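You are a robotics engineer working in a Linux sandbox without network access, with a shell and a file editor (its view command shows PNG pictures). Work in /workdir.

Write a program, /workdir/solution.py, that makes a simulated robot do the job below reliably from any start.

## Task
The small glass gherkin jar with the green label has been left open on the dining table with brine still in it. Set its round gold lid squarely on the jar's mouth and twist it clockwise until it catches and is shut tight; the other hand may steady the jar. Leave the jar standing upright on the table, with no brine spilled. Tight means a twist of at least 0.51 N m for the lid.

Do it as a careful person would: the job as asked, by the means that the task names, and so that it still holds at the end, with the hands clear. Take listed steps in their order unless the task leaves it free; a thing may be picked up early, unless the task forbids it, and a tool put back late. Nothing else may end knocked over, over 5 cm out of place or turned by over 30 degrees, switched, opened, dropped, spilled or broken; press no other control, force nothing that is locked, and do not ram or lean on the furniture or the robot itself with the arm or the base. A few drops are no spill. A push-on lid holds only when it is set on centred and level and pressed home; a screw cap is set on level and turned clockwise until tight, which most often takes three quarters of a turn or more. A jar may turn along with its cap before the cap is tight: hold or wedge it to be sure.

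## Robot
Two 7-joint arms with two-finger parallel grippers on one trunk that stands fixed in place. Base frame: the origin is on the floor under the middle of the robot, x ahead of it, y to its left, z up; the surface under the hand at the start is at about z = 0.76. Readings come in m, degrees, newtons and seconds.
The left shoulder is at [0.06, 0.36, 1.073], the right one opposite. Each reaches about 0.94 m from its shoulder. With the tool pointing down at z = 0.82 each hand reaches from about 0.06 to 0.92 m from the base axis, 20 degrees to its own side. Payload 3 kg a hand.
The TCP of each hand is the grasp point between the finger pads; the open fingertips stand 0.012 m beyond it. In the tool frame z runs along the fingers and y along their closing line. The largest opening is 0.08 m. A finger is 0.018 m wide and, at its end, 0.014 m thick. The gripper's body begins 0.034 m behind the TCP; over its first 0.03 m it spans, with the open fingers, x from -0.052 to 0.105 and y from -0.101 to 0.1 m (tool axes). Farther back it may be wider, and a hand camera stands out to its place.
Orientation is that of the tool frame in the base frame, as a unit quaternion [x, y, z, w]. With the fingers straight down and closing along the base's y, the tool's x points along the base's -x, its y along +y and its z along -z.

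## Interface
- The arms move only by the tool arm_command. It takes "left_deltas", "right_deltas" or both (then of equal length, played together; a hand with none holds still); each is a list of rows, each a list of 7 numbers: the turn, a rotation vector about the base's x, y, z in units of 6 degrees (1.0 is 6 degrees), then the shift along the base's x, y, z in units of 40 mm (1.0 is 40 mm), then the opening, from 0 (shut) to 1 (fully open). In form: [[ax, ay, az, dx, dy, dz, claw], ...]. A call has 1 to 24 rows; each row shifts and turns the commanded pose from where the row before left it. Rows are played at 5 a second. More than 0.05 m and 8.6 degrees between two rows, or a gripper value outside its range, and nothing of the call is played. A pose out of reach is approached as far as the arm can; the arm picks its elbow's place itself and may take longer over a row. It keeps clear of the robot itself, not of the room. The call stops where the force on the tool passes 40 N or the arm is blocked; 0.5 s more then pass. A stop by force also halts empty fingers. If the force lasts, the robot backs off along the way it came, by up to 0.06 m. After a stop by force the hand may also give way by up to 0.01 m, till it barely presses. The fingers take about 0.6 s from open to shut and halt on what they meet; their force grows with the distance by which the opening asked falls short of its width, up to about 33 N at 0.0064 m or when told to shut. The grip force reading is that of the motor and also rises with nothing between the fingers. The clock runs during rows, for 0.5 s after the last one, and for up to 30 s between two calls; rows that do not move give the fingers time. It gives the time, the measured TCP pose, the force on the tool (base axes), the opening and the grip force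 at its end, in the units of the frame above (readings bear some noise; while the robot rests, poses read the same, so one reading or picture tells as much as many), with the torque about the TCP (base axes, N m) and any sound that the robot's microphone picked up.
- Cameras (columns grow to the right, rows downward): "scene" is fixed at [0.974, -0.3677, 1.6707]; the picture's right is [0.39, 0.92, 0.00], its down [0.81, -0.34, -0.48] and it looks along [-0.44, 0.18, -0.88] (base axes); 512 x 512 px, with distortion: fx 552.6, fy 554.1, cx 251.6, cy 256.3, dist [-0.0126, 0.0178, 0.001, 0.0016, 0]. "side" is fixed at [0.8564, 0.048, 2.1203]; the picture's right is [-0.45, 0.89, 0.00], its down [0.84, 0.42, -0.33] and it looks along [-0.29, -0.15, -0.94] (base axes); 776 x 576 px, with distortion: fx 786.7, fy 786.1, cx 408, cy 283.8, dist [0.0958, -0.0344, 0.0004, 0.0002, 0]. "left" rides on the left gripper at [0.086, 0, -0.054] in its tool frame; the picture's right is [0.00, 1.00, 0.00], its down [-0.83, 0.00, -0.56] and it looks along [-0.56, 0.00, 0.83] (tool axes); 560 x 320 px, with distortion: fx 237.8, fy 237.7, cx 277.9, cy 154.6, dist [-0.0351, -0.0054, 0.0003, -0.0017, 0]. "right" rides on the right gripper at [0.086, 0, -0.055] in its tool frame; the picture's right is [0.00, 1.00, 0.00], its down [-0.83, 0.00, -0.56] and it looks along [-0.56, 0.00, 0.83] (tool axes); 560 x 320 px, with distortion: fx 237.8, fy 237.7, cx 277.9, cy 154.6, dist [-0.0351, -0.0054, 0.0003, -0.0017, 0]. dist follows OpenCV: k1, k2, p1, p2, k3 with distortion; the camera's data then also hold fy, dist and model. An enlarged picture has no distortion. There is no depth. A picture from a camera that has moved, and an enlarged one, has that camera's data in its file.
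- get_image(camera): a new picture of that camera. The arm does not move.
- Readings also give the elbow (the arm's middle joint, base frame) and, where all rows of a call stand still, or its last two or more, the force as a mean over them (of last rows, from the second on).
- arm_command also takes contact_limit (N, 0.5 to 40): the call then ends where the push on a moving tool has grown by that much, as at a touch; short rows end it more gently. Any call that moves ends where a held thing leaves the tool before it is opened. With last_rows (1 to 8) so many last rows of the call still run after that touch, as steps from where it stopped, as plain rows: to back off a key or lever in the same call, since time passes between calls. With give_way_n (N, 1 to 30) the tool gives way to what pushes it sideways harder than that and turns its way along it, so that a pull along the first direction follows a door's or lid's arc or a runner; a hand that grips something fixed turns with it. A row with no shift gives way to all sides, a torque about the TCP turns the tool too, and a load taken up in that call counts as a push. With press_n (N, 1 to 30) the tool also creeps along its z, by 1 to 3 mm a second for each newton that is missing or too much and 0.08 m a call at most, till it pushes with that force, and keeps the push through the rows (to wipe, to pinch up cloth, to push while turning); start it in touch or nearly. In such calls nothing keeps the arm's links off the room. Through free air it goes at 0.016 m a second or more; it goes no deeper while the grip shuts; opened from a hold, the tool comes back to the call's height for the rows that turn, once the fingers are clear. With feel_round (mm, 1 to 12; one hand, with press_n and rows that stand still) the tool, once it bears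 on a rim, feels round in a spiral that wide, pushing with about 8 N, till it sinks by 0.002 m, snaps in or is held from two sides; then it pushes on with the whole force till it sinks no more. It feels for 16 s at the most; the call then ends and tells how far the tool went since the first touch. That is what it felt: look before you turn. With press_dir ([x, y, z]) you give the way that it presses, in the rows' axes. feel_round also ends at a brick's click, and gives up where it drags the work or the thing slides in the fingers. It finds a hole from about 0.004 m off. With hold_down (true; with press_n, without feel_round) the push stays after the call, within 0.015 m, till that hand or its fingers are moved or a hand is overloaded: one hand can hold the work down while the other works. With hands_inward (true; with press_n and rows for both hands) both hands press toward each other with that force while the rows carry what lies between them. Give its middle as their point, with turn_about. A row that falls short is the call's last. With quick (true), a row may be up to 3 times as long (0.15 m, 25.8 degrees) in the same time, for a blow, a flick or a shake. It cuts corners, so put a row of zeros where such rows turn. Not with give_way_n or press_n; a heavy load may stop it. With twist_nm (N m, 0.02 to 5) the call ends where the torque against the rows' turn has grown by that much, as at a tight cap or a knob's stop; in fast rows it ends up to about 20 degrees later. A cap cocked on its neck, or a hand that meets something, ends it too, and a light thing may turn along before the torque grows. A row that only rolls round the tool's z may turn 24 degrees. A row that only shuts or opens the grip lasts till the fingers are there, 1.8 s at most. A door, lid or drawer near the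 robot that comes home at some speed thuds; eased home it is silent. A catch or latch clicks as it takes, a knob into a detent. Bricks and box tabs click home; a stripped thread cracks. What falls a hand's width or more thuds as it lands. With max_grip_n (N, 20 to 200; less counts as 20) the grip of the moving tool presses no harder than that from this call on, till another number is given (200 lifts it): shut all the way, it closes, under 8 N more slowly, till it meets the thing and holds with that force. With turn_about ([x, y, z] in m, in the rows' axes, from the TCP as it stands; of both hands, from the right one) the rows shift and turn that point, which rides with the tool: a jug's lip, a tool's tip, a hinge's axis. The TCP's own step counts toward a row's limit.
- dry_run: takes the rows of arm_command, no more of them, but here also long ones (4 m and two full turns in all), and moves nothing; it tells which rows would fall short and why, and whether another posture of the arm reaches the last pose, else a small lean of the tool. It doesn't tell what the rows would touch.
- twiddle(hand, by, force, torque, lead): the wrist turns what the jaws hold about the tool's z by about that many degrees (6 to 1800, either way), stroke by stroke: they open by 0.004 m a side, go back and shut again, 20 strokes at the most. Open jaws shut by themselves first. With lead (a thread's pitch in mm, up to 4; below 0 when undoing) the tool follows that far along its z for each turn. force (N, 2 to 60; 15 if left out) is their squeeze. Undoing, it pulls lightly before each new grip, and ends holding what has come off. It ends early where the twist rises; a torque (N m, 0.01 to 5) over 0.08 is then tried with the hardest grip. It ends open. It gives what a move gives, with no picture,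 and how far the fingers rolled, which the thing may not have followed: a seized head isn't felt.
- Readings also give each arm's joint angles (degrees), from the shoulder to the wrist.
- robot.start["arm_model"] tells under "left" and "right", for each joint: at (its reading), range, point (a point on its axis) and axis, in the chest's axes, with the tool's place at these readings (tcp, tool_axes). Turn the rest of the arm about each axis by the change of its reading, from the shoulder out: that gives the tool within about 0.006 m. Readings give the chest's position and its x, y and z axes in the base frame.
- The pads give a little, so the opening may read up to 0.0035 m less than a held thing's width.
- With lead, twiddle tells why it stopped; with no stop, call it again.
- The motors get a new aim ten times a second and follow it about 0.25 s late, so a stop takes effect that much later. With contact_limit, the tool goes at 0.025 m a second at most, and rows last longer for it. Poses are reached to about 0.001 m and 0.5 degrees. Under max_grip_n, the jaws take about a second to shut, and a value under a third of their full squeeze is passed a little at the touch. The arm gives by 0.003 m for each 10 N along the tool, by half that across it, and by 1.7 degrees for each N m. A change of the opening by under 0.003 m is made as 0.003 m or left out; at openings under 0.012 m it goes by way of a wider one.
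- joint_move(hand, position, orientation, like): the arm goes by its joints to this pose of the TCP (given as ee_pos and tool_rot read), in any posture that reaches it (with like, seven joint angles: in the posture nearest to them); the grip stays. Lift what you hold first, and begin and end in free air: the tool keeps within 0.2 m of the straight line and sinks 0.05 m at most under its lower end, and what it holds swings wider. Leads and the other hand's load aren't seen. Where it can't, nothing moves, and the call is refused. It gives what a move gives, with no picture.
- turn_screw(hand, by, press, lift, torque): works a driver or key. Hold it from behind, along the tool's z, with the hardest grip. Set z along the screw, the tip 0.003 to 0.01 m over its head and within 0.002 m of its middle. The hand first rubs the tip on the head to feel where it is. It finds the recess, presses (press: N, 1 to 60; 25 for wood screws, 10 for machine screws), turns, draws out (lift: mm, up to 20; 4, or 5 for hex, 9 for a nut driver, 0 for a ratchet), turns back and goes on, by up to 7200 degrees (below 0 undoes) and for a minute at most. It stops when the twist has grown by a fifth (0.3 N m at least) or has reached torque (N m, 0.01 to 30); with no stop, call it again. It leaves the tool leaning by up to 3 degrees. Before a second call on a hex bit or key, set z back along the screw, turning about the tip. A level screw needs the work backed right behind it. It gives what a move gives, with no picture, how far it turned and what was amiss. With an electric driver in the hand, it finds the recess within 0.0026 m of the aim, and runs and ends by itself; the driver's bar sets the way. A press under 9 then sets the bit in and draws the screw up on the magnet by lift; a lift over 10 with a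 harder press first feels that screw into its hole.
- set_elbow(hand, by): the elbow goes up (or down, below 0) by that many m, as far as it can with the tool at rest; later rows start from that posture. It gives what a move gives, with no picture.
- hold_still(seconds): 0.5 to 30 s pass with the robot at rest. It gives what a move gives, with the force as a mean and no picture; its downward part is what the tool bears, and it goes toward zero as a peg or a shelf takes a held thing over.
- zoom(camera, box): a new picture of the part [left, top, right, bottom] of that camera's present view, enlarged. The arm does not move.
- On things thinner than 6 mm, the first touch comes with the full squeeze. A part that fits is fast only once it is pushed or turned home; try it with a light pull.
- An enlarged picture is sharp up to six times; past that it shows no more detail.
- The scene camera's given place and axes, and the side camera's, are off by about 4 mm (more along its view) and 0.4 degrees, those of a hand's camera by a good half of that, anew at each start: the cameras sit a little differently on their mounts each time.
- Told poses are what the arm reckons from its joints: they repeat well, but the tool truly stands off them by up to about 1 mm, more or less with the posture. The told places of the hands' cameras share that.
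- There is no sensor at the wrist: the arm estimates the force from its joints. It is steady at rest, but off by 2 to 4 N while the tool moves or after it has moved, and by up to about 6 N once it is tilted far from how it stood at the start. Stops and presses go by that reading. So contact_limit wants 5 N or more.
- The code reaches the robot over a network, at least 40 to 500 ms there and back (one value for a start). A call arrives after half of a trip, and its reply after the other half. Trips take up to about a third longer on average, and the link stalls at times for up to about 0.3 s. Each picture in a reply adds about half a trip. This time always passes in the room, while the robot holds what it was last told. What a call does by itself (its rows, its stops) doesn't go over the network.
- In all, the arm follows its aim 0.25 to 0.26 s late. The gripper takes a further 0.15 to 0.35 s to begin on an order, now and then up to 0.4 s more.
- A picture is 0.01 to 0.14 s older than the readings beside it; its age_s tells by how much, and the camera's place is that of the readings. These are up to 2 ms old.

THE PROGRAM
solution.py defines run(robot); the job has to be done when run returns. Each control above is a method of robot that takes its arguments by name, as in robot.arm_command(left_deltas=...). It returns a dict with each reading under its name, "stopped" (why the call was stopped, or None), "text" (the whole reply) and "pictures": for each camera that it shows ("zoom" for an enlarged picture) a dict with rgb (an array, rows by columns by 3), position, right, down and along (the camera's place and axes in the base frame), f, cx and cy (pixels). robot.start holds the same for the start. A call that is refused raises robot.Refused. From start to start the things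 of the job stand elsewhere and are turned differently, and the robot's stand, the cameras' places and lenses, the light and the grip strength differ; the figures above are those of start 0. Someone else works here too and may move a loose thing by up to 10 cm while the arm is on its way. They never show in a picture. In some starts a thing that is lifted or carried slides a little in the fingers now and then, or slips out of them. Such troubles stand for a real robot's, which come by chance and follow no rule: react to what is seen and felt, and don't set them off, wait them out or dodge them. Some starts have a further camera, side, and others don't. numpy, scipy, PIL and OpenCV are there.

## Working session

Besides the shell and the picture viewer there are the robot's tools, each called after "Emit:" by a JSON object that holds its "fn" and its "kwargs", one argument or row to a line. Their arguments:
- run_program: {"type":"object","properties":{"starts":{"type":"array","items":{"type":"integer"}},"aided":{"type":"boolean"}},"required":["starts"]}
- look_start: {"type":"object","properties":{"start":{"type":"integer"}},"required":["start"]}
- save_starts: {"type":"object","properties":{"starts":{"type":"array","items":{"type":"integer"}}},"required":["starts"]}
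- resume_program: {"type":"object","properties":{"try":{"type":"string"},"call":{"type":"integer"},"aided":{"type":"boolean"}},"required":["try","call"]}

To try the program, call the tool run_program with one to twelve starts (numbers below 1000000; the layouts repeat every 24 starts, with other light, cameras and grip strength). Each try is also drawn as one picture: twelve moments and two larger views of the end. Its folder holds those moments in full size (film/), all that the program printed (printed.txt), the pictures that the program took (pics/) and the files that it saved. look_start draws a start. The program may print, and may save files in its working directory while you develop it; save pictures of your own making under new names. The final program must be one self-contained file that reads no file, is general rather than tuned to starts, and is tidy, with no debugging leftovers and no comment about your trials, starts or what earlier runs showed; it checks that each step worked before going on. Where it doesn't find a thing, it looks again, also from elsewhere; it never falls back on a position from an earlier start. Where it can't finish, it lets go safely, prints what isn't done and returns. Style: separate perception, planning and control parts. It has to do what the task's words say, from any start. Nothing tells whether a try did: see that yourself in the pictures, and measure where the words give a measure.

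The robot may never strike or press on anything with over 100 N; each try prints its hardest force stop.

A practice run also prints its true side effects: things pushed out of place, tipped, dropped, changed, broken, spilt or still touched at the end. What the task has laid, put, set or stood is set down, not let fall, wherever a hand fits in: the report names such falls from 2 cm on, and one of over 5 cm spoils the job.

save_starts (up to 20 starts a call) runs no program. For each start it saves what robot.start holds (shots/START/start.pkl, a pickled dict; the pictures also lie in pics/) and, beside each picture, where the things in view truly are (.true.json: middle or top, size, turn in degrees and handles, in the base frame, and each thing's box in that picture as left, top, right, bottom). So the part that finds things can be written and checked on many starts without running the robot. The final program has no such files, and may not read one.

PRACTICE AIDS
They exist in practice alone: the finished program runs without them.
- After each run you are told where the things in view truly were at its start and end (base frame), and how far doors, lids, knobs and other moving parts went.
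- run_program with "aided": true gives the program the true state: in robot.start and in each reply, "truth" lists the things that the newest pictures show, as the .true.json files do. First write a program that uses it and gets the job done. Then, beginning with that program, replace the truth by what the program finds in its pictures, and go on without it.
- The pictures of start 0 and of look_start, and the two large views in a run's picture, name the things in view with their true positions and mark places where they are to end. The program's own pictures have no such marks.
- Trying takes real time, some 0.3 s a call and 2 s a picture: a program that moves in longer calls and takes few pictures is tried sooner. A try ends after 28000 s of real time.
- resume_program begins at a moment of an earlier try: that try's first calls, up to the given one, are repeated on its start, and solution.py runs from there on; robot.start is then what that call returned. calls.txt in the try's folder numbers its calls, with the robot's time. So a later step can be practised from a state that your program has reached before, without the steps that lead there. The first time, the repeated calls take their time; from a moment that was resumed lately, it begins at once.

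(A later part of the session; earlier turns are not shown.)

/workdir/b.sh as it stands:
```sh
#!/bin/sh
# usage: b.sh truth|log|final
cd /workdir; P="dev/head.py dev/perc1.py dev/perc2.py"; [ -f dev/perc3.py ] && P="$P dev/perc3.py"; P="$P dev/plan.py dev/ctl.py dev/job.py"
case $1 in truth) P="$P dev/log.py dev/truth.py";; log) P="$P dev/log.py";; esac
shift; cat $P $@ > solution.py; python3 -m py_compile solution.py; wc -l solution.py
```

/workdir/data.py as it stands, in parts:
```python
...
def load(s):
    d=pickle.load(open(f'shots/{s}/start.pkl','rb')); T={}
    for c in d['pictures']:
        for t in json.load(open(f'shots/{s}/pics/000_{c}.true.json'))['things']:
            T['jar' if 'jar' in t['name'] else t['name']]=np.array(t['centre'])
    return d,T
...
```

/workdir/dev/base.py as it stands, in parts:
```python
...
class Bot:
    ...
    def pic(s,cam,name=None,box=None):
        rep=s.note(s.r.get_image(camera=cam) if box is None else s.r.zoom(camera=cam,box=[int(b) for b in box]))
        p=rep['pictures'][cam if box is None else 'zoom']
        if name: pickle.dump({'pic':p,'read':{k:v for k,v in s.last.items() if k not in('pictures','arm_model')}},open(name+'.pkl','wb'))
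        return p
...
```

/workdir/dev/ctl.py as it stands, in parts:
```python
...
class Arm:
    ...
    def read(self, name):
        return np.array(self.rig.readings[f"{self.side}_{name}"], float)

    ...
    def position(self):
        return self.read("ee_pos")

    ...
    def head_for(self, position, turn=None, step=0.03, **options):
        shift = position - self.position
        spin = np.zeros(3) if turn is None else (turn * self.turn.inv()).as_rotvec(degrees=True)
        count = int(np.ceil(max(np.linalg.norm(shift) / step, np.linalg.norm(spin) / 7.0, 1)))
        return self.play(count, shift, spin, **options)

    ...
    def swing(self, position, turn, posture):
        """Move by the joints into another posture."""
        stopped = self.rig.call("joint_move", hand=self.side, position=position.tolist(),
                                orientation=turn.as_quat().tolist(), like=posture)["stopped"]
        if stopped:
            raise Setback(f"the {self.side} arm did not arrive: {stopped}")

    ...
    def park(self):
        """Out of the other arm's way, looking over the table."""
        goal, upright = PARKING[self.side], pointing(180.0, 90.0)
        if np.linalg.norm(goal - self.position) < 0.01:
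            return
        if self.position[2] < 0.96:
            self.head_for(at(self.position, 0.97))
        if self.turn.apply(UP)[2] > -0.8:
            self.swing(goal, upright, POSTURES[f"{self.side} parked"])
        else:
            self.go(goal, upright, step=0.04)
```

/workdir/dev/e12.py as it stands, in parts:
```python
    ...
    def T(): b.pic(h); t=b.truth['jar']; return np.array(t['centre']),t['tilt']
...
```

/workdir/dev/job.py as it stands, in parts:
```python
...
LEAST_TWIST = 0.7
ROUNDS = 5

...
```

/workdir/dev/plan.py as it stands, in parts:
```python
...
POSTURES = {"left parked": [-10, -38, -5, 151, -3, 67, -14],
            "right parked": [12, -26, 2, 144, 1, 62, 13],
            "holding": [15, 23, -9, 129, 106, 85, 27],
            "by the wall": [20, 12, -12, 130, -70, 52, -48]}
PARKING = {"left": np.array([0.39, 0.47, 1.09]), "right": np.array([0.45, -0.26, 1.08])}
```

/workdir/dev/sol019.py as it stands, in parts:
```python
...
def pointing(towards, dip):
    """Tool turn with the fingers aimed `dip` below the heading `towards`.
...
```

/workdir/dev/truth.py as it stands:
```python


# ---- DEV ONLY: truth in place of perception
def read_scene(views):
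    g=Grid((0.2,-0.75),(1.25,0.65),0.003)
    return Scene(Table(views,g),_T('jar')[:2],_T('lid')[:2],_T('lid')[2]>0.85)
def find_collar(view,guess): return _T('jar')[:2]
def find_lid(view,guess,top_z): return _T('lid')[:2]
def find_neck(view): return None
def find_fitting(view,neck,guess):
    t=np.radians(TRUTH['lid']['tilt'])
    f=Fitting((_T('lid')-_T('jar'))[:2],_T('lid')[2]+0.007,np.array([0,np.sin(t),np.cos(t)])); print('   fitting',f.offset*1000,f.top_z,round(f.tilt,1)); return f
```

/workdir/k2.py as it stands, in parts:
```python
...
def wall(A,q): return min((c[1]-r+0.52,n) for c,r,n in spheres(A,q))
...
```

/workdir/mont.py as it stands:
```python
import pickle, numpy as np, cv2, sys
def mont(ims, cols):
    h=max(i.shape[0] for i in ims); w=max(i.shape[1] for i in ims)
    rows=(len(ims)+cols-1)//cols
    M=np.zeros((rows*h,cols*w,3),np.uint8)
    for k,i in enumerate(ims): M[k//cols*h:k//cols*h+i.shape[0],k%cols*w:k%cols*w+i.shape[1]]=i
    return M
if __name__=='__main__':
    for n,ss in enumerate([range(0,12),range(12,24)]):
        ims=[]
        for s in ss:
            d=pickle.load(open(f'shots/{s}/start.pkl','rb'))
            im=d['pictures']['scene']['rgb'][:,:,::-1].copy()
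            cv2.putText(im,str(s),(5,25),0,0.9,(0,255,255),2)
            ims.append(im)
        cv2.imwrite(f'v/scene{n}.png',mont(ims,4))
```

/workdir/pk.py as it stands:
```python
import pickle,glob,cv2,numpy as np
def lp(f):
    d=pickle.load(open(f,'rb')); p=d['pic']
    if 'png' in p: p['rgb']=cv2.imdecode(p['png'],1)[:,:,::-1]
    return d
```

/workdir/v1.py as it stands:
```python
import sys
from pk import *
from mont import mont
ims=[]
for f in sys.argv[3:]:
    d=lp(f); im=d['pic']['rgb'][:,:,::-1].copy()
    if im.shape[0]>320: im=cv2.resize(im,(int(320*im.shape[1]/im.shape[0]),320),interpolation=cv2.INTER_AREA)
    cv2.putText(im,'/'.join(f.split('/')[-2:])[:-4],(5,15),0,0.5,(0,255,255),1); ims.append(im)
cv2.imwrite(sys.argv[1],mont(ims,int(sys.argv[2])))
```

Emit:
{"fn": "run_program", "kwargs": {
  "starts": [5,9,10],
  "aided": true
}}

```text
start 5: the program ran to its end; ended at 101 s after 93 calls; force stops 0; side effects: none; picture: runs/020_start5/film.png
truly, at the start (base frame, m): finished gherkins jar middle [0.784, -0.162, 0.814], turned -149.0 degrees; lid middle [0.608, 0.057, 0.767], turned -45.0 degrees
truly, at the end (base frame, m): finished gherkins jar middle [0.784, -0.163, 0.814], turned -150.0 degrees; lid middle [0.608, 0.057, 0.767], turned -45.0 degrees
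0.866 25
   grip t9.5 [-1. -1. -2.] tilt 0 w 0.0531 43.6 [-3.7, -1.5, 6.1] None
   lift t11.2 [-2. -1. -2.] tilt 1 w 0.0531 44.1 [-0.7, 0.1, -3.4] None
   wait t13.8 [-2. -1. -2.] tilt 1 w 0.0531 44.1 [-1.0, 0.1, -3.3] None
   move t15.7 [-1.  0. -2.] tilt 1 w 0.0531 44.3 [-1.7, -0.4, -2.2] None
   move t17.6 [-1. -1. -2.] tilt 1 w 0.0531 43.9 [-1.3, -0.9, -3.9] None
   move t19.4 [-1.  0. -1.] tilt 1 w 0.0531 43.8 [-0.8, -1.2, -4.0] None
   move t21.3 [-1.  0. -1.] tilt 1 w 0.0531 43.8 [-1.4, -1.2, -1.9] None
   move t23.2 [-1. -1. -2.] tilt 1 w 0.0531 43.7 [0.1, -0.6, -3.9] None
0.861 25
   grip t34.1 [ 0. -0.  2.] tilt 0 w 0.0552 43.0 [-4.0, -2.0, 11.0] None
   lift t35.8 [-0.  1. -2.] tilt 0 w 0.0531 43.4 [-3.2, 0.2, -4.4] None
   wait t38.4 [ 0.  0. -1.] tilt 0 w 0.0531 43.2 [-2.6, 0.5, -3.9] None
   move t40.3 [ 0.  1. -1.] tilt 0 w 0.0531 43.7 [-3.2, 0.2, -3.9] None
   move t42.2 [ 1. -0. -2.] tilt 0 w 0.0531 43.9 [-2.3, -0.6, -2.3] None
   move t44.0 [ 1.  0. -1.] tilt 0 w 0.0531 43.7 [-1.9, 0.2, -2.4] None
   move t45.9 [ 0.  0. -1.] tilt 0 w 0.0531 43.6 [-2.8, 0.2, -3.8] None
   move t47.8 [ 1. -0. -1.] tilt 0 w 0.0531 43.4 [-2.3, -0.4, -3.3] None
0.857 25
   grip t58.3 [-2. -1.  4.] tilt 0 w 0.0573 43.1 [-3.5, -1.6, 9.1] None
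   lift t60.0 [-1. -0. -1.] tilt 1 w 0.0531 43.6 [-0.6, 0.1, -3.2] None
   wait t62.7 [-1. -0. -1.] tilt 1 w 0.0531 43.6 [-0.9, -0.1, -3.4] None
   move t64.5 [-0. -1. -8.] tilt 0 w 0.0531 43.1 [1.2, -0.6, -1.4] None
   move t66.4 [ 1.  0. -8.] tilt 1 w 0.0531 42.7 [0.3, -1.4, 3.4] None
   move t68.3 [ 2. -1. -8.] tilt 1 w 0.0531 42.9 [-0.4, -2.2, 3.6] None
   move t70.2 [ 1. -0. -8.] tilt 1 w 0.0531 43.3 [-0.4, -1.3, -2.5] None
   move t73.3 [  8.  -1. -10.] tilt 4 w 0.053 43.9 [-2.2, -1.3, 0.8] None
0.866 25
   grip t83.3 [-0. -0. -2.] tilt 0 w 0.0533 43.7 [-3.0, -1.9, 7.9] None
   lift t85.0 [ 0. -1. -2.] tilt 0 w 0.0533 44.2 [-1.4, -0.4, -3.8] None
   wait t87.6 [ 0. -1. -1.] tilt 0 w 0.0533 43.8 [-1.9, -0.3, -3.5] None
   move t89.3 [ 1.  0. -1.] tilt 0 w 0.0533 43.9 [-2.7, -1.3, -2.9] None
   move t91.0 [ 0. -1. -2.] tilt 0 w 0.0533 44.4 [-2.9, -1.5, -3.4] None
   move t92.6 [-1.  0. -8.] tilt 0 w 0.0531 42.5 [-2.8, 0.5, -2.5] None
   move t94.3 [ 1. -1. -8.] tilt 0 w 0.0531 42.4 [-2.0, -1.4, -2.8] None
   move t96.2 [-0. -1. -8.] tilt 1 w 0.0531 42.5 [-1.7, 0.2, -2.6] None

start 9: the program ran to its end; ended at 148 s after 93 calls; force stops 0; side effects: none; picture: runs/020_start9/film.png
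truly, at the start (base frame, m): finished gherkins jar middle [0.793, 0.113, 0.814], turned 140.0 degrees; lid middle [0.608, 0.057, 0.767], turned -45.0 degrees
truly, at the end (base frame, m): finished gherkins jar middle [0.793, 0.113, 0.814], turned 146.0 degrees; lid middle [0.608, 0.057, 0.767], turned -45.0 degrees; slate coaster middle [1.113, 0.302, 0.787], turned 14.0 degrees; slate coaster middle [1.113, 0.302, 0.782], turned 11.0 degrees
0.866 25
   grip t10.4 [-0.  1.  1.] tilt 0 w 0.0542 43.1 [-1.7, -0.1, 1.9] None
   lift t13.2 [-1.  1.  1.] tilt 0 w 0.0542 43.0 [0.6, 1.0, -2.6] None
   wait t16.7 [-1.  1.  1.] tilt 0 w 0.0542 43.2 [0.7, 0.9, -2.5] None
   move t19.6 [-0. -1.  0.] tilt 1 w 0.0542 42.6 [1.6, 0.8, -2.2] None
   move t22.7 [-1. -0.  1.] tilt 0 w 0.0542 42.9 [0.7, 0.8, -2.4] None
   move t25.7 [-0.  0.  0.] tilt 0 w 0.0542 43.0 [2.3, 2.3, -2.3] None
   move t28.7 [-1. -1.  0.] tilt 1 w 0.0542 42.8 [0.8, 0.1, -3.2] None
   move t31.6 [-1. -1.  0.] tilt 0 w 0.0542 43.6 [1.1, 2.1, -2.6] None
0.861 25
   grip t46.3 [1. 0. 1.] tilt 0 w 0.0538 42.9 [-0.4, 0.9, 7.2] None
   lift t48.9 [-0. -1.  0.] tilt 0 w 0.0538 42.6 [0.5, 1.2, -4.4] None
   wait t52.5 [ 0. -1.  1.] tilt 0 w 0.0538 42.8 [0.5, 0.6, -4.0] None
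   move t55.4 [ 0. -0.  1.] tilt 0 w 0.0538 43.1 [-0.1, 0.9, -3.8] None
   move t58.5 [ 1.  0. -5.] tilt 0 w 0.0531 39.6 [0.0, 0.2, -3.3] None
   move t61.5 [  1.   0. -10.] tilt 0 w 0.0527 37.8 [0.9, 0.4, -3.9] None
   move t64.5 [ -0.   0. -10.] tilt 0 w 0.0527 37.8 [0.5, 0.4, -2.5] None
   move t67.7 [-0.  1. -9.] tilt 0 w 0.0527 37.5 [-0.2, 1.3, -2.5] None
0.857 25
   grip t81.8 [0. 1. 5.] tilt 0 w 0.0571 42.3 [1.4, 1.2, 7.8] None
   lift t85.0 [ 1.  0. -0.] tilt 1 w 0.0533 36.2 [1.3, -0.8, -3.9] None
   wait t88.6 [ 1.  0. -0.] tilt 1 w 0.0533 35.8 [1.2, -0.8, -3.9] None
   move t91.5 [-0.  0. -0.] tilt 0 w 0.0533 35.4 [1.3, 1.3, -1.6] None
   move t94.7 [-1.  1. -1.] tilt 1 w 0.0533 36.0 [0.9, 2.1, -3.7] None
   move t97.7 [ 0.  0. -0.] tilt 1 w 0.0533 35.1 [1.3, 0.4, -3.3] None
   move t100.8 [-0.  0. -0.] tilt 1 w 0.0533 35.7 [1.3, 0.7, -3.5] None
   move t103.7 [-0. -1.  0.] tilt 1 w 0.0533 35.4 [1.4, 1.6, -2.3] None
0.866 25
   grip t117.9 [-0.  0. -0.] tilt 0 w 0.0533 42.4 [0.6, 1.7, 6.2] None
   lift t120.9 [-0. -1.  0.] tilt 1 w 0.0533 42.8 [1.6, 1.9, -5.0] None
   wait t124.5 [-1. -1.  0.] tilt 1 w 0.0533 43.3 [1.6, 1.9, -5.0] None
   move t127.6 [-1.  0.  0.] tilt 0 w 0.0533 42.9 [-0.2, 0.2, -2.4] None
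   move t130.7 [-1. -1. -0.] tilt 0 w 0.0533 42.5 [1.1, 0.4, -1.6] None
   move t133.6 [-0.  0. -0.] tilt 0 w 0.0533 42.3 [-0.7, -0.5, -2.5] None
   move t136.6 [-1.  1.  0.] tilt 0 w 0.0533 43.1 [-0.8, 0.6, -3.2] None
   move t139.6 [ 0. -0. -0.] tilt 0 w 0.0533 43.0 [-0.3, 0.7, -2.4] None

start 10: the program ran to its end; ended at 108 s after 93 calls; force stops 0; side effects: none; picture: runs/020_start10/film.png
truly, at the start (base frame, m): finished gherkins jar middle [0.747, -0.135, 0.814], turned -70.0 degrees; lid middle [0.608, 0.198, 0.767], turned -45.0 degrees
truly, at the end (base frame, m): finished gherkins jar middle [0.748, -0.135, 0.814], turned -71.0 degrees; lid middle [0.608, 0.198, 0.767], turned -45.0 degrees
0.866 25
   grip t9.2 [0. 1. 1.] tilt 0 w 0.056 21.7 [0.4, -1.2, 0.5] None
   lift t11.3 [ 0. -1. -0.] tilt 1 w 0.0551 20.1 [1.1, 1.2, -6.0] None
   wait t14.2 [ 0. -1. -0.] tilt 1 w 0.0551 19.0 [0.9, 1.3, -6.1] None
   move t16.1 [ 1. -0.  0.] tilt 0 w 0.0551 19.4 [0.6, 1.4, -4.3] None
   move t18.0 [0. 0. 0.] tilt 0 w 0.0551 19.8 [0.7, -0.5, -3.2] None
   move t19.9 [ 1. -0. -1.] tilt 1 w 0.0551 19.7 [-0.3, 0.3, -5.0] None
   move t21.6 [0. 1. 0.] tilt 0 w 0.0551 19.7 [0.7, 0.0, -4.8] None
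   move t23.4 [ 0. -0. -1.] tilt 0 w 0.0551 19.7 [1.0, 0.0, -5.0] None
0.861 25
   grip t35.4 [ 0. -0.  5.] tilt 0 w 0.0594 20.8 [0.6, 0.2, 2.3] None
   lift t37.5 [2. 1. 1.] tilt 1 w 0.0551 22.2 [1.4, 1.1, -4.8] None
   wait t40.4 [1. 0. 1.] tilt 1 w 0.0551 21.7 [1.3, 1.1, -4.8] None
   move t42.3 [2. 0. 0.] tilt 1 w 0.0551 21.7 [-0.8, 1.5, -4.5] None
   move t44.0 [ 2. -0.  1.] tilt 1 w 0.0551 21.8 [1.2, 1.4, -4.1] None
   move t45.8 [ 2. -0.  1.] tilt 1 w 0.0551 21.1 [0.8, 0.7, -3.5] None
   move t47.5 [1. 0. 1.] tilt 1 w 0.0551 21.8 [0.4, 0.8, -3.7] None
   move t49.4 [ 2. -0.  1.] tilt 1 w 0.0551 21.7 [0.5, -0.3, -3.2] None
0.857 25
   grip t61.5 [-0.  0.  8.] tilt 1 w 0.0626 21.8 [-1.7, -0.8, 2.4] None
   lift t63.6 [2. 1. 1.] tilt 2 w 0.0551 21.8 [1.2, 1.9, -5.4] None
   wait t66.5 [2. 0. 1.] tilt 2 w 0.0551 21.6 [1.1, 2.0, -5.5] None
   move t68.4 [2. 1. 2.] tilt 2 w 0.0551 21.8 [1.0, 0.4, -5.0] None
   move t70.3 [2. 1. 1.] tilt 1 w 0.0551 22.0 [1.3, 0.9, -4.1] None
   move t72.4 [2. 1. 1.] tilt 2 w 0.0551 21.8 [0.6, 0.5, -4.3] None
   move t74.2 [2. 1. 1.] tilt 2 w 0.0551 21.8 [1.9, -0.4, -4.7] None
   move t76.0 [ 3. -1.  1.] tilt 1 w 0.0551 21.9 [2.2, 1.9, -4.0] None
0.866 25
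   grip t86.9 [ 1. -0.  1.] tilt 0 w 0.0554 21.0 [0.9, 1.5, 1.2] None
   lift t89.0 [1. 1. 0.] tilt 0 w 0.0551 20.2 [0.9, 0.0, -4.4] None
   wait t91.9 [1. 0. 0.] tilt 0 w 0.0551 20.1 [0.9, 0.0, -4.4] None
   move t93.6 [1. 1. 0.] tilt 0 w 0.0551 19.8 [-0.2, 1.2, -5.7] None
   move t95.5 [ 1. -0.  0.] tilt 0 w 0.0551 20.6 [-0.1, 0.6, -4.7] None
   move t97.3 [ 1. -0.  0.] tilt 0 w 0.0551 20.4 [0.9, 1.0, -3.6] None
   move t99.0 [1. 0. 0.] tilt 0 w 0.0551 20.5 [0.6, 0.8, -3.6] None
   move t100.9 [ 2.  1. -0.] tilt 0 w 0.0551 20.9 [-0.3, 2.0, -3.4] None
```

```bash
cd /workdir; sed -n 14,22p runs/019_start5/calls.txt; cat > dev/e10.py <<'E'
def run(robot):
    b=Bot(robot); print(robot.start['text']); b.pic('right','a'); print(b.truth['jar'])
E
cat dev/base.py dev/e10.py > solution.py
```

```text
14 13.6 s arm_command
15 15.4 s arm_command
16 17.0 s arm_command
17 18.7 s arm_command
18 20.3 s arm_command
19 22.1 s arm_command
20 24.2 s arm_command
21 24.3 s get_image
22 24.4 s get_image
```

Emit:
{"fn": "resume_program", "kwargs": {
  "try": "019_start5",
  "call": 17,
  "aided": true
}}

```text
start 5: the program ran to its end; ended at 19 s after 1 calls; force stops 0; side effects: none; picture: runs/021_start5/film.png
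truly, at the start (base frame, m): finished gherkins jar middle [0.784, -0.162, 0.814], turned -149.0 degrees; lid middle [0.608, 0.057, 0.767], turned -45.0 degrees
truly, at the end (base frame, m): finished gherkins jar middle [0.761, -0.151, 0.814], turned -151.0 degrees; lid middle [0.608, 0.057, 0.767], turned -45.0 degrees
clock: 18.7
left_ee_pos: [0.39, 0.4701, 1.0903]
left_tool_rot: [0.0, 1.0, 0.0, 0.0]
left_contact_force: [-1.6, -0.4, 1.8]
left_ft_torque: [0.07, -0.19, 0.07]
left_grip_width: 0.08
left_grip_force: 0.1
left_joint angles: [-3.8, -38.2, -13.0, 150.5, -8.6, 67.1, -10.7]
left_elbow: [-0.0731, 0.3699, 1.371]
right_ee_pos: [0.7405, -0.1431, 0.8864]
right_tool_rot: [-0.127, 0.968, 0.028, 0.215]
right_contact_force: [0.3, -0.2, 0.4]
right_ft_torque: [0.1, 0.18, -0.05]
right_grip_width: 0.0202
right_grip_force: 0.1
right_joint angles: [14.8, 34.2, 2.5, 107.7, -9.0, 13.3, 9.9]
right_elbow: [0.2969, -0.294, 1.2882]
right joints allow a turn about the tool's z of: [150.0, -250.0]
chest position: [0.0001, 0.0001, 1.0731]
chest axes: [[1.0, 0.0, 0.0], [0.0, 1.0, 0.0], [0.0, 0.0, 1.0]]
stopped in row 7 (right hand): the held thing left the tool; the commanded pose is now the measured one
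{'name': 'finished gherkins jar', 'centre': [0.761, -0.151, 0.814], 'size': [0.072, 0.072, 0.108], 'yaw': -151.0, 'tilt': 0, 'foot_top_z': [0.76, 0.868]}
```

```bash
cd /workdir; cat > moves.py <<'E'
import sys,pickle,glob,numpy as np
for r in sys.argv[1:]:
    last=None; out=[]
    for f in sorted(glob.glob(r+'/p*.pkl')):
        d=pickle.load(open(f,'rb')); T={k:np.array(t['centre']) for k,t in d['truth'].items() if k in('jar','lid')}
        if last:
            for k in T:
                e=T[k]-last[k]
                if np.linalg.norm(e)>0.005 and not (k=='lid' and T[k][2]>0.85): out.append('%s:%s %s %s'%(f.split('/')[-1][:4],d['where'][:14],k,(e*1000).round().astype(int)))
        last=T
    print(r,out)
E
python3 moves.py runs/019_* runs/015_start{0,4,23}; sed -i 's/^ROUNDS = 5/ROUNDS = 12/; /print("     %.0f %.2f"/d' dev/job.py; sed -i 's/print(f"stroke {swept:.0f} total {turned:.0f} twist {twist:.2f} slack {slack:.2f}".*/print(f"[{turned:.0f} {twist:.2f}]", end="")/' dev/job.py; ./b.sh truth
```

```text
runs/019_start1 ['p008:survey jar [-39 425   0]', 'p039:return_jar.sur jar [  36 -415    0]']
runs/019_start10 ['p008:survey jar [-157  104    0]', 'p039:return_jar.sur jar [ 155 -101    0]']
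runs/019_start11 ['p008:survey jar [-133  214    0]', 'p039:return_jar.sur jar [ 143 -202    0]']
runs/019_start12 ['p008:survey jar [-142  232    0]', 'p040:return_jar.sur jar [ 154 -221    0]']
runs/019_start13 ['p015:survey jar [-53  92   0]', 'p047:return_jar.sur jar [ 52 -90   0]']
runs/019_start2 ['p008:survey jar [-195   46    0]', 'p042:return_jar.sur jar [ 61 -14   0]', 'p049:return_jar.sur jar [134 -31   0]']
runs/019_start3 ['p008:survey jar [-8 30  0]', 'p015:survey jar [-24 111   0]', 'p046:return_jar.sur jar [  30 -142    0]']
runs/019_start5 ['p008:survey jar [-23  11   0]', 'p015:survey jar [-14   4   0]', 'p022:survey jar [-178   77    0]', 'p060:return_jar.sur jar [ 40 -18   0]', 'p074:return_jar.sur jar [172 -72   0]']
runs/019_start6 []
runs/019_start7 []
runs/019_start8 ['p008:survey jar [-105  183    0]', 'p041:return_jar.sur jar [ 107 -171    0]']
runs/019_start9 ['p008:survey jar [-20 -19   0]', 'p015:survey jar [-175 -173    0]', 'p054:return_jar.sur jar [197 188   0]']
runs/015_start0 ['p008:survey jar [-40 443   0]', 'p041:return_jar.sur jar [  38 -434    0]']
runs/015_start4 []
runs/015_start23 ['p007:survey jar [-264 -163    0]', 'p037:return_jar.sur jar [261 164   0]']
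754 solution.py
```

Emit:
{"fn": "run_program", "kwargs": {
  "starts": [14,15,16,17,18,19,20,21,22,24,25,47],
  "aided": true
}}

```text
start 14: the program ran to its end; ended at 200 s after 141 calls; force stops 0; side effects: none; picture: runs/022_start14/film.png
truly, at the start (base frame, m): finished gherkins jar middle [0.751, -0.098, 0.814], turned -137.0 degrees; lid middle [0.573, 0.092, 0.767], turned -45.0 degrees
truly, at the end (base frame, m): finished gherkins jar middle [0.751, -0.098, 0.814], turned -145.0 degrees; lid middle [0.751, -0.098, 0.865], turned 28.0 degrees
('jar', array([ 0.751, -0.098,  0.814])) ('lid', array([0.573, 0.092, 0.767]))
   fitting [-1.  0.] 0.891 1.0
   fitting [0. 0.] 0.886 1.0
   fitting [0. 0.] 0.875 0.0
[66 0.29][132 -0.07][198 0.29][262 0.74][269 0.91]   fitting [0. 0.] 0.872 0.0
The jar is shut tight and stands in its place.

start 15: the program ran to its end; ended at 156 s after 102 calls; force stops 0; side effects: none; picture: runs/022_start15/film.png
truly, at the start (base frame, m): finished gherkins jar middle [0.545, -0.101, 0.814], turned 171.0 degrees; lid middle [0.643, 0.021, 0.767], turned -45.0 degrees
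truly, at the end (base frame, m): finished gherkins jar middle [0.545, -0.101, 0.814], turned 170.0 degrees; lid middle [0.545, -0.101, 0.865], turned 80.0 degrees
('jar', array([ 0.545, -0.101,  0.814])) ('lid', array([0.643, 0.021, 0.767]))
   fitting [0. 1.] 0.891 0.0
   fitting [1. 0.] 0.886 0.0
   fitting [ 0. -1.] 0.886 0.0
   fitting [0. 0.] 0.886 0.0
   fitting [0. 0.] 0.874 0.0
[66 0.11][132 0.06][198 -0.07][263 0.76][267 0.94]   fitting [0. 0.] 0.872 0.0
The jar is shut tight and stands in its place.

start 16: the program ran to its end; ended at 225 s after 165 calls; force stops 0; side effects: none; picture: runs/022_start16/film.png
truly, at the start (base frame, m): finished gherkins jar middle [0.775, -0.041, 0.814], turned -143.0 degrees; lid middle [0.643, 0.021, 0.767], turned -45.0 degrees
truly, at the end (base frame, m): finished gherkins jar middle [0.775, -0.042, 0.814], turned -146.0 degrees; lid middle [0.775, -0.042, 0.865], turned 70.0 degrees
('jar', array([ 0.775, -0.041,  0.814])) ('lid', array([0.643, 0.021, 0.767]))
   fitting [0. 1.] 0.89 0.0
   fitting [ 0. -1.] 0.886 0.0
   fitting [0. 0.] 0.886 0.0
   fitting [0. 0.] 0.874 0.0
[66 0.00][132 0.11][198 0.10][265 0.66][287 0.94][294 0.90]   fitting [0. 0.] 0.872 0.0
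The jar is shut tight and stands in its place.

start 17: the program ran to its end; ended at 232 s after 161 calls; force stops 0; side effects: none; picture: runs/022_start17/film.png
truly, at the start (base frame, m): finished gherkins jar middle [0.655, -0.164, 0.814], turned 15.0 degrees; lid middle [0.643, 0.092, 0.767], turned -45.0 degrees
truly, at the end (base frame, m): finished gherkins jar middle [0.654, -0.154, 0.814], turned 9.0 degrees; lid middle [0.654, -0.154, 0.865], turned 59.0 degrees
('jar', array([ 0.655, -0.164,  0.814])) ('lid', array([0.643, 0.092, 0.767]))
   ! t21 carry_jar ['stopped in row 8 (right hand): the held thing left the tool; the commanded pose is now the measured one']
Setback: the right hand did not arrive: stopped in row 8 (right hand): the held thing left the tool; the commanded pose is now the measured one.
   fitting [-1.  1.] 0.89 1.0
   fitting [0. 0.] 0.886 1.0
   fitting [ 0. -1.] 0.874 0.0
[66 0.04][132 0.04][198 0.08][263 0.77][268 0.85]   fitting [0. 0.] 0.872 0.0
The jar is shut tight and stands in its place.

start 18: the program ran to its end; ended at 280 s after 155 calls; force stops 0; side effects: none; picture: runs/022_start18/film.png
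truly, at the start (base frame, m): finished gherkins jar middle [0.728, -0.097, 0.814], turned -83.0 degrees; lid middle [0.679, 0.057, 0.767], turned -45.0 degrees
truly, at the end (base frame, m): finished gherkins jar middle [0.728, -0.097, 0.814], turned -85.0 degrees; lid middle [0.728, -0.097, 0.865], turned 68.0 degrees
('jar', array([ 0.728, -0.097,  0.814])) ('lid', array([0.679, 0.057, 0.767]))
   fitting [1. 0.] 0.891 0.0
   fitting [-1. -1.] 0.886 0.0
   fitting [0. 1.] 0.886 0.0
   fitting [ 0. -1.] 0.886 0.0
   fitting [2. 0.] 0.882 0.0
   ! t114 set_lid_on.seat_lid ['the left tool went since the first touch: [-0.0021, 0.0006, -0.0076]', 'stopped in row 5 (left hand): it sank and bears again, or is held from two sides; the commanded pose is now the measured one']
   fitting [0. 0.] 0.875 0.0
[66 0.04][132 0.06][198 0.01][264 0.30][280 0.87][285 0.88]   fitting [ 0. -1.] 0.872 0.0
The jar is shut tight and stands in its place.

start 19: the program ran to its end; ended at 233 s after 158 calls; force stops 0; side effects: none; picture: runs/022_start19/film.png
truly, at the start (base frame, m): finished gherkins jar middle [0.732, -0.179, 0.814], turned 165.0 degrees; lid middle [0.573, 0.092, 0.767], turned -45.0 degrees
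truly, at the end (base frame, m): finished gherkins jar middle [0.735, -0.18, 0.814], turned 154.0 degrees; lid middle [0.735, -0.18, 0.864], turned 16.0 degrees
('jar', array([ 0.732, -0.179,  0.814])) ('lid', array([0.573, 0.092, 0.767]))
   fitting [1. 0.] 0.89 1.0
   fitting [0. 1.] 0.886 1.0
   fitting [0. 0.] 0.886 1.0
   fitting [0. 0.] 0.875 0.0
[66 0.00][132 0.03][198 0.01][263 0.83][281 1.09][286 0.94]   fitting [0. 0.] 0.872 0.0
The jar is shut tight and stands in its place.

start 20: the program ran to its end; ended at 199 s after 148 calls; force stops 0; side effects: none; picture: runs/022_start20/film.png
truly, at the start (base frame, m): finished gherkins jar middle [0.792, -0.116, 0.814], turned -27.0 degrees; lid middle [0.47, 0.11, 0.767], turned -90.0 degrees
truly, at the end (base frame, m): finished gherkins jar middle [0.791, -0.115, 0.814], turned -28.0 degrees; lid middle [0.791, -0.115, 0.865], turned -49.0 degrees
('jar', array([ 0.792, -0.116,  0.814])) ('lid', array([0.47 , 0.11 , 0.767]))
   ! t32 survey.park.park ['the right forearm leant on something, up to 41 N', 'stopped in row 7 (right hand): the arm was blocked (forearm on something outside); the commanded pose is now the measured one']
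Setback: the right hand did not arrive: stopped in row 7 (right hand): the arm was blocked (forearm on something outside); the commanded pose is now the measured one.
   ! t34 survey.park.park ['the right forearm leant on something, up to 33 N', 'stopped in row 1 (right hand): the arm was blocked (forearm on something outside); the commanded pose is now the measured one']
Setback: the right hand did not arrive: stopped in row 1 (right hand): the arm was blocked (forearm on something outside); the commanded pose is now the measured one.
   fitting [-1.  1.] 0.889 0.0
   fitting [-1.  0.] 0.887 0.0
   fitting [ 0. -1.] 0.886 0.0
   fitting [1. 0.] 0.886 0.0
   fitting [0. 0.] 0.875 0.0
[66 0.18][132 0.08][198 -0.02][264 0.84][269 0.98]   fitting [0. 0.] 0.872 0.0
The jar is shut tight and stands in its place.

start 21: the program ran to its end; ended at 231 s after 156 calls; force stops 0; side effects: none; picture: runs/022_start21/film.png
truly, at the start (base frame, m): finished gherkins jar middle [0.73, -0.128, 0.814], turned -25.0 degrees; lid middle [0.573, 0.092, 0.767], turned -45.0 degrees
truly, at the end (base frame, m): finished gherkins jar middle [0.73, -0.129, 0.814], turned -26.0 degrees; lid middle [0.73, -0.129, 0.865], turned 13.0 degrees
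('jar', array([ 0.73 , -0.128,  0.814])) ('lid', array([0.573, 0.092, 0.767]))
   fitting [0. 1.] 0.891 0.0
   fitting [-1.  0.] 0.886 0.0
   fitting [1. 0.] 0.886 0.0
   fitting [-1.  0.] 0.887 0.0
   fitting [1. 0.] 0.882 0.0
   ! t92 set_lid_on.seat_lid ['the left tool went since the first touch: [-0.0011, 0.0004, -0.0074]', 'stopped in row 5 (left hand): it sank and bears again, or is held from two sides; the commanded pose is now the measured one']
   fitting [0. 0.] 0.875 0.0
[66 0.18][132 0.16][198 0.03][264 0.30][280 0.91][285 0.91]   fitting [0. 0.] 0.872 0.0
The jar is shut tight and stands in its place.

start 22: the program ran to its end; ended at 239 s after 141 calls; force stops 0; side effects: none; picture: runs/022_start22/film.png
truly, at the start (base frame, m): finished gherkins jar middle [0.639, -0.269, 0.814], turned 15.0 degrees; lid middle [0.67, 0.11, 0.767], turned -90.0 degrees
truly, at the end (base frame, m): finished gherkins jar middle [0.639, -0.271, 0.814], turned 17.0 degrees; lid middle [0.639, -0.271, 0.865], turned 23.0 degrees
('jar', array([ 0.639, -0.269,  0.814])) ('lid', array([0.67 , 0.11 , 0.767]))
   ! t36 survey.park.park ['the right forearm leant on something, up to 78 N', 'stopped in row 7 (right hand): the arm was blocked (forearm on something outside); the commanded pose is now the measured one']
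Setback: the right hand did not arrive: stopped in row 7 (right hand): the arm was blocked (forearm on something outside); the commanded pose is now the measured one.
   ! t38 survey.park.park ['the right forearm leant on something, up to 36 N', 'stopped in row 2 (right hand): the arm was blocked (forearm on something outside); the commanded pose is now the measured one']
Setback: the right hand did not arrive: stopped in row 2 (right hand): the arm was blocked (forearm on something outside); the commanded pose is now the measured one.
   ! t40 survey.park.park ['the right forearm leant on something, up to 59 N', 'stopped in row 2 (right hand): the arm was blocked (forearm on something outside); the commanded pose is now the measured one']
Setback: the right hand did not arrive: stopped in row 2 (right hand): the arm was blocked (forearm on something outside); the commanded pose is now the measured one.
   ! t42 survey.park.park ['the right forearm leant on something, up to 47 N', 'stopped in row 2 (right hand): the arm was blocked (forearm on something outside); the commanded pose is now the measured one']
Setback: the right hand did not arrive: stopped in row 2 (right hand): the arm was blocked (forearm on something outside); the commanded pose is now the measured one.
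   ! t44 survey.park.park ['the right forearm leant on something, up to 25 N', 'stopped in row 1 (right hand): the arm was blocked (forearm on something outside); the commanded pose is now the measured one']
Setback: the right hand did not arrive: stopped in row 1 (right hand): the arm was blocked (forearm on something outside); the commanded pose is now the measured one.
   ! t48 jar_held.locate ['the right forearm leant on something, up to 5 N']
   fitting [0. 0.] 0.891 0.0
   fitting [0. 0.] 0.874 0.0
[66 0.07][132 0.12][198 -0.14][263 0.53][270 0.91]   fitting [0. 0.] 0.872 0.0
The jar is shut tight and stands in its place.

start 24: the program ran to its end; ended at 235 s after 166 calls; force stops 0; side effects: none; picture: runs/022_start24/film.png
truly, at the start (base frame, m): finished gherkins jar middle [0.641, -0.463, 0.814], turned 37.0 degrees; lid middle [0.57, 0.11, 0.767], turned -90.0 degrees
truly, at the end (base frame, m): finished gherkins jar middle [0.639, -0.453, 0.814], turned 35.0 degrees; lid middle [0.639, -0.453, 0.865], turned -5.0 degrees
('jar', array([ 0.641, -0.463,  0.814])) ('lid', array([0.57 , 0.11 , 0.767]))
   ! t20 carry_jar ['stopped in row 8 (right hand): the held thing left the tool; the commanded pose is now the measured one']
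Setback: the right hand did not arrive: stopped in row 8 (right hand): the held thing left the tool; the commanded pose is now the measured one.
   fitting [1. 0.] 0.888 0.0
   fitting [0. 1.] 0.886 0.0
   fitting [0. 0.] 0.886 0.0
   fitting [0. 0.] 0.875 0.0
[66 0.02][132 0.06][198 -0.06][265 0.80][266 0.88]   fitting [0. 0.] 0.872 0.0
The jar is shut tight and stands in its place.

start 25: the program ran to its end; ended at 232 s after 150 calls; force stops 0; side effects: none; picture: runs/022_start25/film.png
truly, at the start (base frame, m): finished gherkins jar middle [0.626, -0.518, 0.814], turned 127.0 degrees; lid middle [0.47, 0.01, 0.767], turned -90.0 degrees
truly, at the end (base frame, m): finished gherkins jar middle [0.625, -0.507, 0.814], turned 125.0 degrees; lid middle [0.625, -0.507, 0.865], turned -56.0 degrees
('jar', array([ 0.626, -0.518,  0.814])) ('lid', array([0.47 , 0.01 , 0.767]))
   fitting [0. 0.] 0.89 1.0
   fitting [0. 0.] 0.875 0.0
[66 0.05][131 0.01][197 -0.08][263 0.83][270 0.93]   fitting [0. 0.] 0.872 0.0
The jar is shut tight and stands in its place.

start 47: the program ran to its end; ended at 241 s after 147 calls; force stops 0; side effects: none; picture: runs/022_start47/film.png
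truly, at the start (base frame, m): finished gherkins jar middle [0.865, 0.055, 0.814], turned -4.0 degrees; lid middle [0.643, 0.021, 0.767], turned -45.0 degrees
truly, at the end (base frame, m): finished gherkins jar middle [0.867, 0.055, 0.814], turned -6.0 degrees
('jar', array([0.865, 0.055, 0.814])) ('lid', array([0.643, 0.021, 0.767]))
   fitting [0. 1.] 0.891 1.0
   fitting [0. 0.] 0.886 1.0
   fitting [0. 0.] 0.875 0.0
[66 -0.01][132 0.09][198 0.12][264 0.75][271 0.87]   fitting [0. 0.] 0.872 0.0
The jar is shut tight and stands in its place.
```

```bash
cd /workdir; cat > wl.py <<'E'
import glob
from k2 import *
for r in sys.argv[1:]:
    print(r); last=None
    for f in sorted(glob.glob(r+'/p*.pkl')):
        d=pickle.load(open(f,'rb')); R=d['read']; q=np.array(R['right_joint angles'])
        if last is None or np.abs(q-last).max()>6: print('  ',f.split('/')[-1][:44].ljust(44),R['right_ee_pos'],q.round(),R['right_elbow'],'%.3f %s'%wall(A,q))
        last=q
E
python3 wl.py runs/022_start20 runs/022_start22 runs/022_start24;  cat > dev/e10.py <<'E'
def run(robot):
    b=Bot(robot); print(robot.start['text']); b.pic('scene','a')
E
cat dev/base.py dev/e10.py > solution.py; grep -n " 3[3-7]\.. s" runs/022_start22/calls.txt
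```

```text
runs/022_start20
   p001_scene_survey.pkl                        [0.45, -0.2599, 1.0805] [ 12. -26.   2. 144.   1.  62.  13.] [-0.0039, -0.3701, 1.393] 0.031 elbow
   p005_right_carry_jar.pkl                     [0.7481, -0.1299, 0.9658] [ 14.  28.   5. 104.  -5.  23.   3.] [0.272, -0.301, 1.314] 0.102 elbow
   p006_right_carry_jar.close_in.pkl            [0.7655, -0.1248, 0.9239] [ 15.  34.   4. 101.  -6.  20.   4.] [0.2968, -0.2922, 1.2871] 0.110 elbow
   p008_scene_survey.pkl                        [0.4523, -0.254, 1.0759] [ 28. -26. -12. 144.  -6.  61.  20.] [0.0111, -0.4068, 1.3919] -0.004 elbow
   p012_right_jar_held.locate.pkl               [0.6002, -0.0311, 0.9675] [ 35.  21.  -4. 106.   1.  53.  60.] [0.2181, -0.2571, 1.3389] 0.152 elbow
   p013_right_jar_held.locate.pkl               [0.6006, -0.0312, 0.9683] [ 23.  21.   9. 106.  -4.  53. -26.] [0.229, -0.2751, 1.339] 0.134 elbow
   p014_right_jar_held.pkl                      [0.5836, -0.125, 0.9608] [ 15.  22. -11. 130. 106.  86.  28.] [0.2511, -0.3238, 1.3361] 0.076 elbow
   p015_right_jar_held.close_in.pkl             [0.5834, -0.1236, 0.8213] [ 14.  43.  -9. 121. 108.  91.  18.] [0.3311, -0.308, 1.248] 0.092 elbow
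   p035_scene_return_jar.survey.pkl             [0.4501, -0.2602, 1.0801] [ 11. -26.   3. 144.   2.  62.  13.] [-0.003, -0.3689, 1.3931] 0.033 elbow
   p039_right_return_jar.carry_jar.pkl          [0.5566, -0.0458, 0.9672] [ 18.   8.  13. 134. -27.  15.  36.] [0.172, -0.305, 1.3749] 0.104 elbow
   p040_right_return_jar.carry_jar.close_in.pkl [0.5755, -0.0393, 0.9273] [ 20.  16.   9. 130. -34.  12.  42.] [0.209, -0.2911, 1.3551] 0.116 elbow
   p042_scene_return_jar.survey.pkl             [0.4504, -0.2586, 1.0795] [ -7. -28.  20. 144.  10.  62.   6.] [-0.014, -0.3232, 1.3889] 0.078 elbow
runs/022_start22
   p001_scene_survey.pkl                        [0.4498, -0.2593, 1.0806] [  2. -26.  12. 144.   6.  62.  10.] [-0.0091, -0.3451, 1.392] 0.056 elbow
   p004_right_carry_jar.pkl                     [0.5933, -0.2763, 0.9658] [ -1.   1.  10. 145.   1.  10.  -1.] [0.1479, -0.3469, 1.3869] 0.053 elbow
   p005_right_carry_jar.close_in.pkl            [0.6118, -0.2739, 0.9253] [  2.   9.   6. 142.  -7.   4.   5.] [0.1917, -0.3468, 1.3711] 0.053 elbow
   p007_scene_survey.pkl                        [0.4511, -0.2562, 1.0782] [ 31. -27. -15. 144.  -8.  62.  21.] [0.0109, -0.4151, 1.3908] -0.012 elbow
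   p010_right_jar_held.locate.pkl               [0.6008, -0.0206, 0.968] [ 37.  22.  -6. 105.   3.  54.  60.] [0.219, -0.249, 1.3358] 0.160 elbow
   p011_right_jar_held.locate.pkl               [0.5998, -0.0209, 0.9677] [ 25.  22.   7. 105.  -3.  54. -26.] [0.229, -0.268, 1.337] 0.141 elbow
   p012_right_jar_held.pkl                      [0.5838, -0.1147, 0.961] [ 16.  22. -10. 130. 106.  86.  28.] [0.2509, -0.3208, 1.3349] 0.080 elbow
   p013_right_jar_held.close_in.pkl             [0.5838, -0.1144, 0.8208] [ 14.  43.  -9. 121. 109.  91.  17.] [0.3298, -0.304, 1.2468] 0.097 elbow
   p030_scene_return_jar.survey.pkl             [0.4502, -0.2601, 1.0805] [ 12. -26.   2. 144.   2.  62.  13.] [-0.003, -0.3689, 1.3929] 0.032 elbow
   p033_right_return_jar.carry_jar.pkl          [0.5536, -0.0278, 0.9676] [ 17.  10.  16. 130. -37.  22.  56.] [0.1779, -0.2989, 1.3721] 0.110 elbow
   p034_right_return_jar.carry_jar.close_in.pkl [0.5731, -0.0248, 0.9261] [ 19.  17.  13. 126. -44.  18.  61.] [0.2139, -0.2879, 1.3521] 0.120 elbow
   p036_scene_return_jar.survey.pkl             [0.4504, -0.2586, 1.0808] [-23. -32.  34. 143.  19.  65.  -2.] [-0.0222, -0.2742, 1.3769] 0.129 elbow
runs/022_start24
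   p001_scene_survey.pkl                        [0.4499, -0.2596, 1.0801] [  4. -26.  10. 144.   5.  62.  10.] [-0.0069, -0.3501, 1.3932] 0.052 elbow
   p004_right_carry_jar.pkl                     [0.6115, -0.3823, 0.9335] [ 19.  14. -10. 129. -70.  53. -48.] [0.21, -0.323, 1.3609] 0.078 elbow
   p007_scene_survey.pkl                        [0.4502, -0.2605, 1.0798] [ 12. -26.   2. 144.   1.  62.  14.] [-0.0031, -0.3702, 1.3931] 0.032 elbow
   p010_right_carry_jar.pkl                     [0.6077, -0.3447, 0.9333] [ 23.  14.  -9. 128. -66.  56. -47.] [0.209, -0.311, 1.3592] 0.091 elbow
   p013_scene_survey.pkl                        [0.4498, -0.2606, 1.0802] [ 13. -26.   1. 144.   1.  62.  14.] [-0.0031, -0.3729, 1.3931] 0.028 elbow
   p016_right_jar_held.locate.pkl               [0.6008, -0.0208, 0.9682] [ 22.  22.  11. 105.  -5.  54.  65.] [0.234, -0.2731, 1.3359] 0.136 elbow
   p017_right_jar_held.locate.pkl               [0.6007, -0.0226, 0.9676] [ 10.  23.  24. 105. -11.  54. -21.] [0.2442, -0.292, 1.3341] 0.117 elbow
   p018_right_jar_held.pkl                      [0.5842, -0.1156, 0.9611] [ 16.  22. -10. 130. 106.  85.  28.] [0.25, -0.3208, 1.3361] 0.079 elbow
   p019_right_jar_held.close_in.pkl             [0.5848, -0.1156, 0.8215] [ 14.  43.  -9. 120. 109.  90.  18.] [0.3301, -0.305, 1.2479] 0.096 elbow
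   p038_scene_return_jar.survey.pkl             [0.4498, -0.2606, 1.08] [ 10. -26.   4. 144.   2.  62.  13.] [-0.0039, -0.366, 1.393] 0.036 elbow
   p041_right_return_jar.carry_jar.pkl          [0.5713, 0.0591, 0.9368] [ 70.  49. -27.  76. -25.  86. -55.] [0.1921, -0.103, 1.2248] 0.322 elbow
   p044_scene_return_jar.survey.pkl             [0.4502, -0.26, 1.0799] [ 12. -26.   2. 144.   1.  62.  13.] [-0.0039, -0.3689, 1.393] 0.032 elbow
19:19 34.2 s arm_command
20:20 36.3 s arm_command
```

```bash
cd /workdir; python3 - <<'E'
p=open('dev/ctl.py').read()
a=p.index('        goal, upright = PARKING')
p=p[:a]+'''        goal = PARKING[self.side]
        if np.linalg.norm(goal - self.position) < 0.01:
            return
        if self.position[2] < 0.96:
            self.head_for(at(self.position, 0.97))
        self.swing(goal, pointing(180.0, 90.0), POSTURES[f"{self.side} parked"])
'''
open('dev/ctl.py','w').write(p)
p=open('dev/plan.py').read()
p=p.replace('"right parked": [12, -26, 2, 144, 1, 62, 13]','"right parked": [-7, -28, 20, 144, 10, 62, 6]')
open('dev/plan.py','w').write(p)
E
F=""; for r in runs/019_start* runs/022_start{14,15,16,18,20,21,22,24,47}; do F="$F $(ls $r/p*seat_lid.pkl | head -1)"; done; python3 v1.py v/a.png 3 $F; ls runs/019_start1
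```

```text
calls.txt
film
film.png
p001_scene_survey.pkl
p002_right_survey.pkl
p003_left_survey.pkl
p004_side_survey.pkl
p005_right_carry_jar.pkl
p006_right_carry_jar.close_in.pkl
p007_right_carry_jar.close_in.pkl
p008_scene_survey.pkl
p009_right_survey.pkl
p010_left_survey.pkl
p011_side_survey.pkl
p012_right_jar_held.locate.pkl
p013_right_jar_held.locate.pkl
p014_right_jar_held.pkl
p015_right_jar_held.close_in.pkl
p016_right_jar_held.close_in.pkl
p017_right_jar_held.close_in.pkl
p018_right_set_lid_on.pkl
p019_left_set_lid_on.take_lid.locate.pkl
p020_left_set_lid_on.take_lid.locate.pkl
p021_left_set_lid_on.take_lid.close_in.pkl
p022_right_set_lid_on.seat_lid.pkl
p023_right_set_lid_on.seat_lid.pkl
p024_left_screw_tight.locate.pkl
p025_left_screw_tight.locate.pkl
p026_right_screw_tight.pkl
p027_right_screw_tight.pkl
p028_right_screw_tight.pkl
p029_right_screw_tight.pkl
p030_right_screw_tight.pkl
p031_right_screw_tight.pkl
p032_scene_return_jar.survey.pkl
p033_right_return_jar.survey.pkl
p034_left_return_jar.survey.pkl
p035_side_return_jar.survey.pkl
p036_right_return_jar.carry_jar.pkl
p037_right_return_jar.carry_jar.close_in.pkl
p038_right_return_jar.carry_jar.close_in.pkl
p039_scene_return_jar.survey.pkl
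p040_right_return_jar.survey.pkl
p041_left_return_jar.survey.pkl
p042_side_return_jar.survey.pkl
pics
printed.txt
solution.py
```

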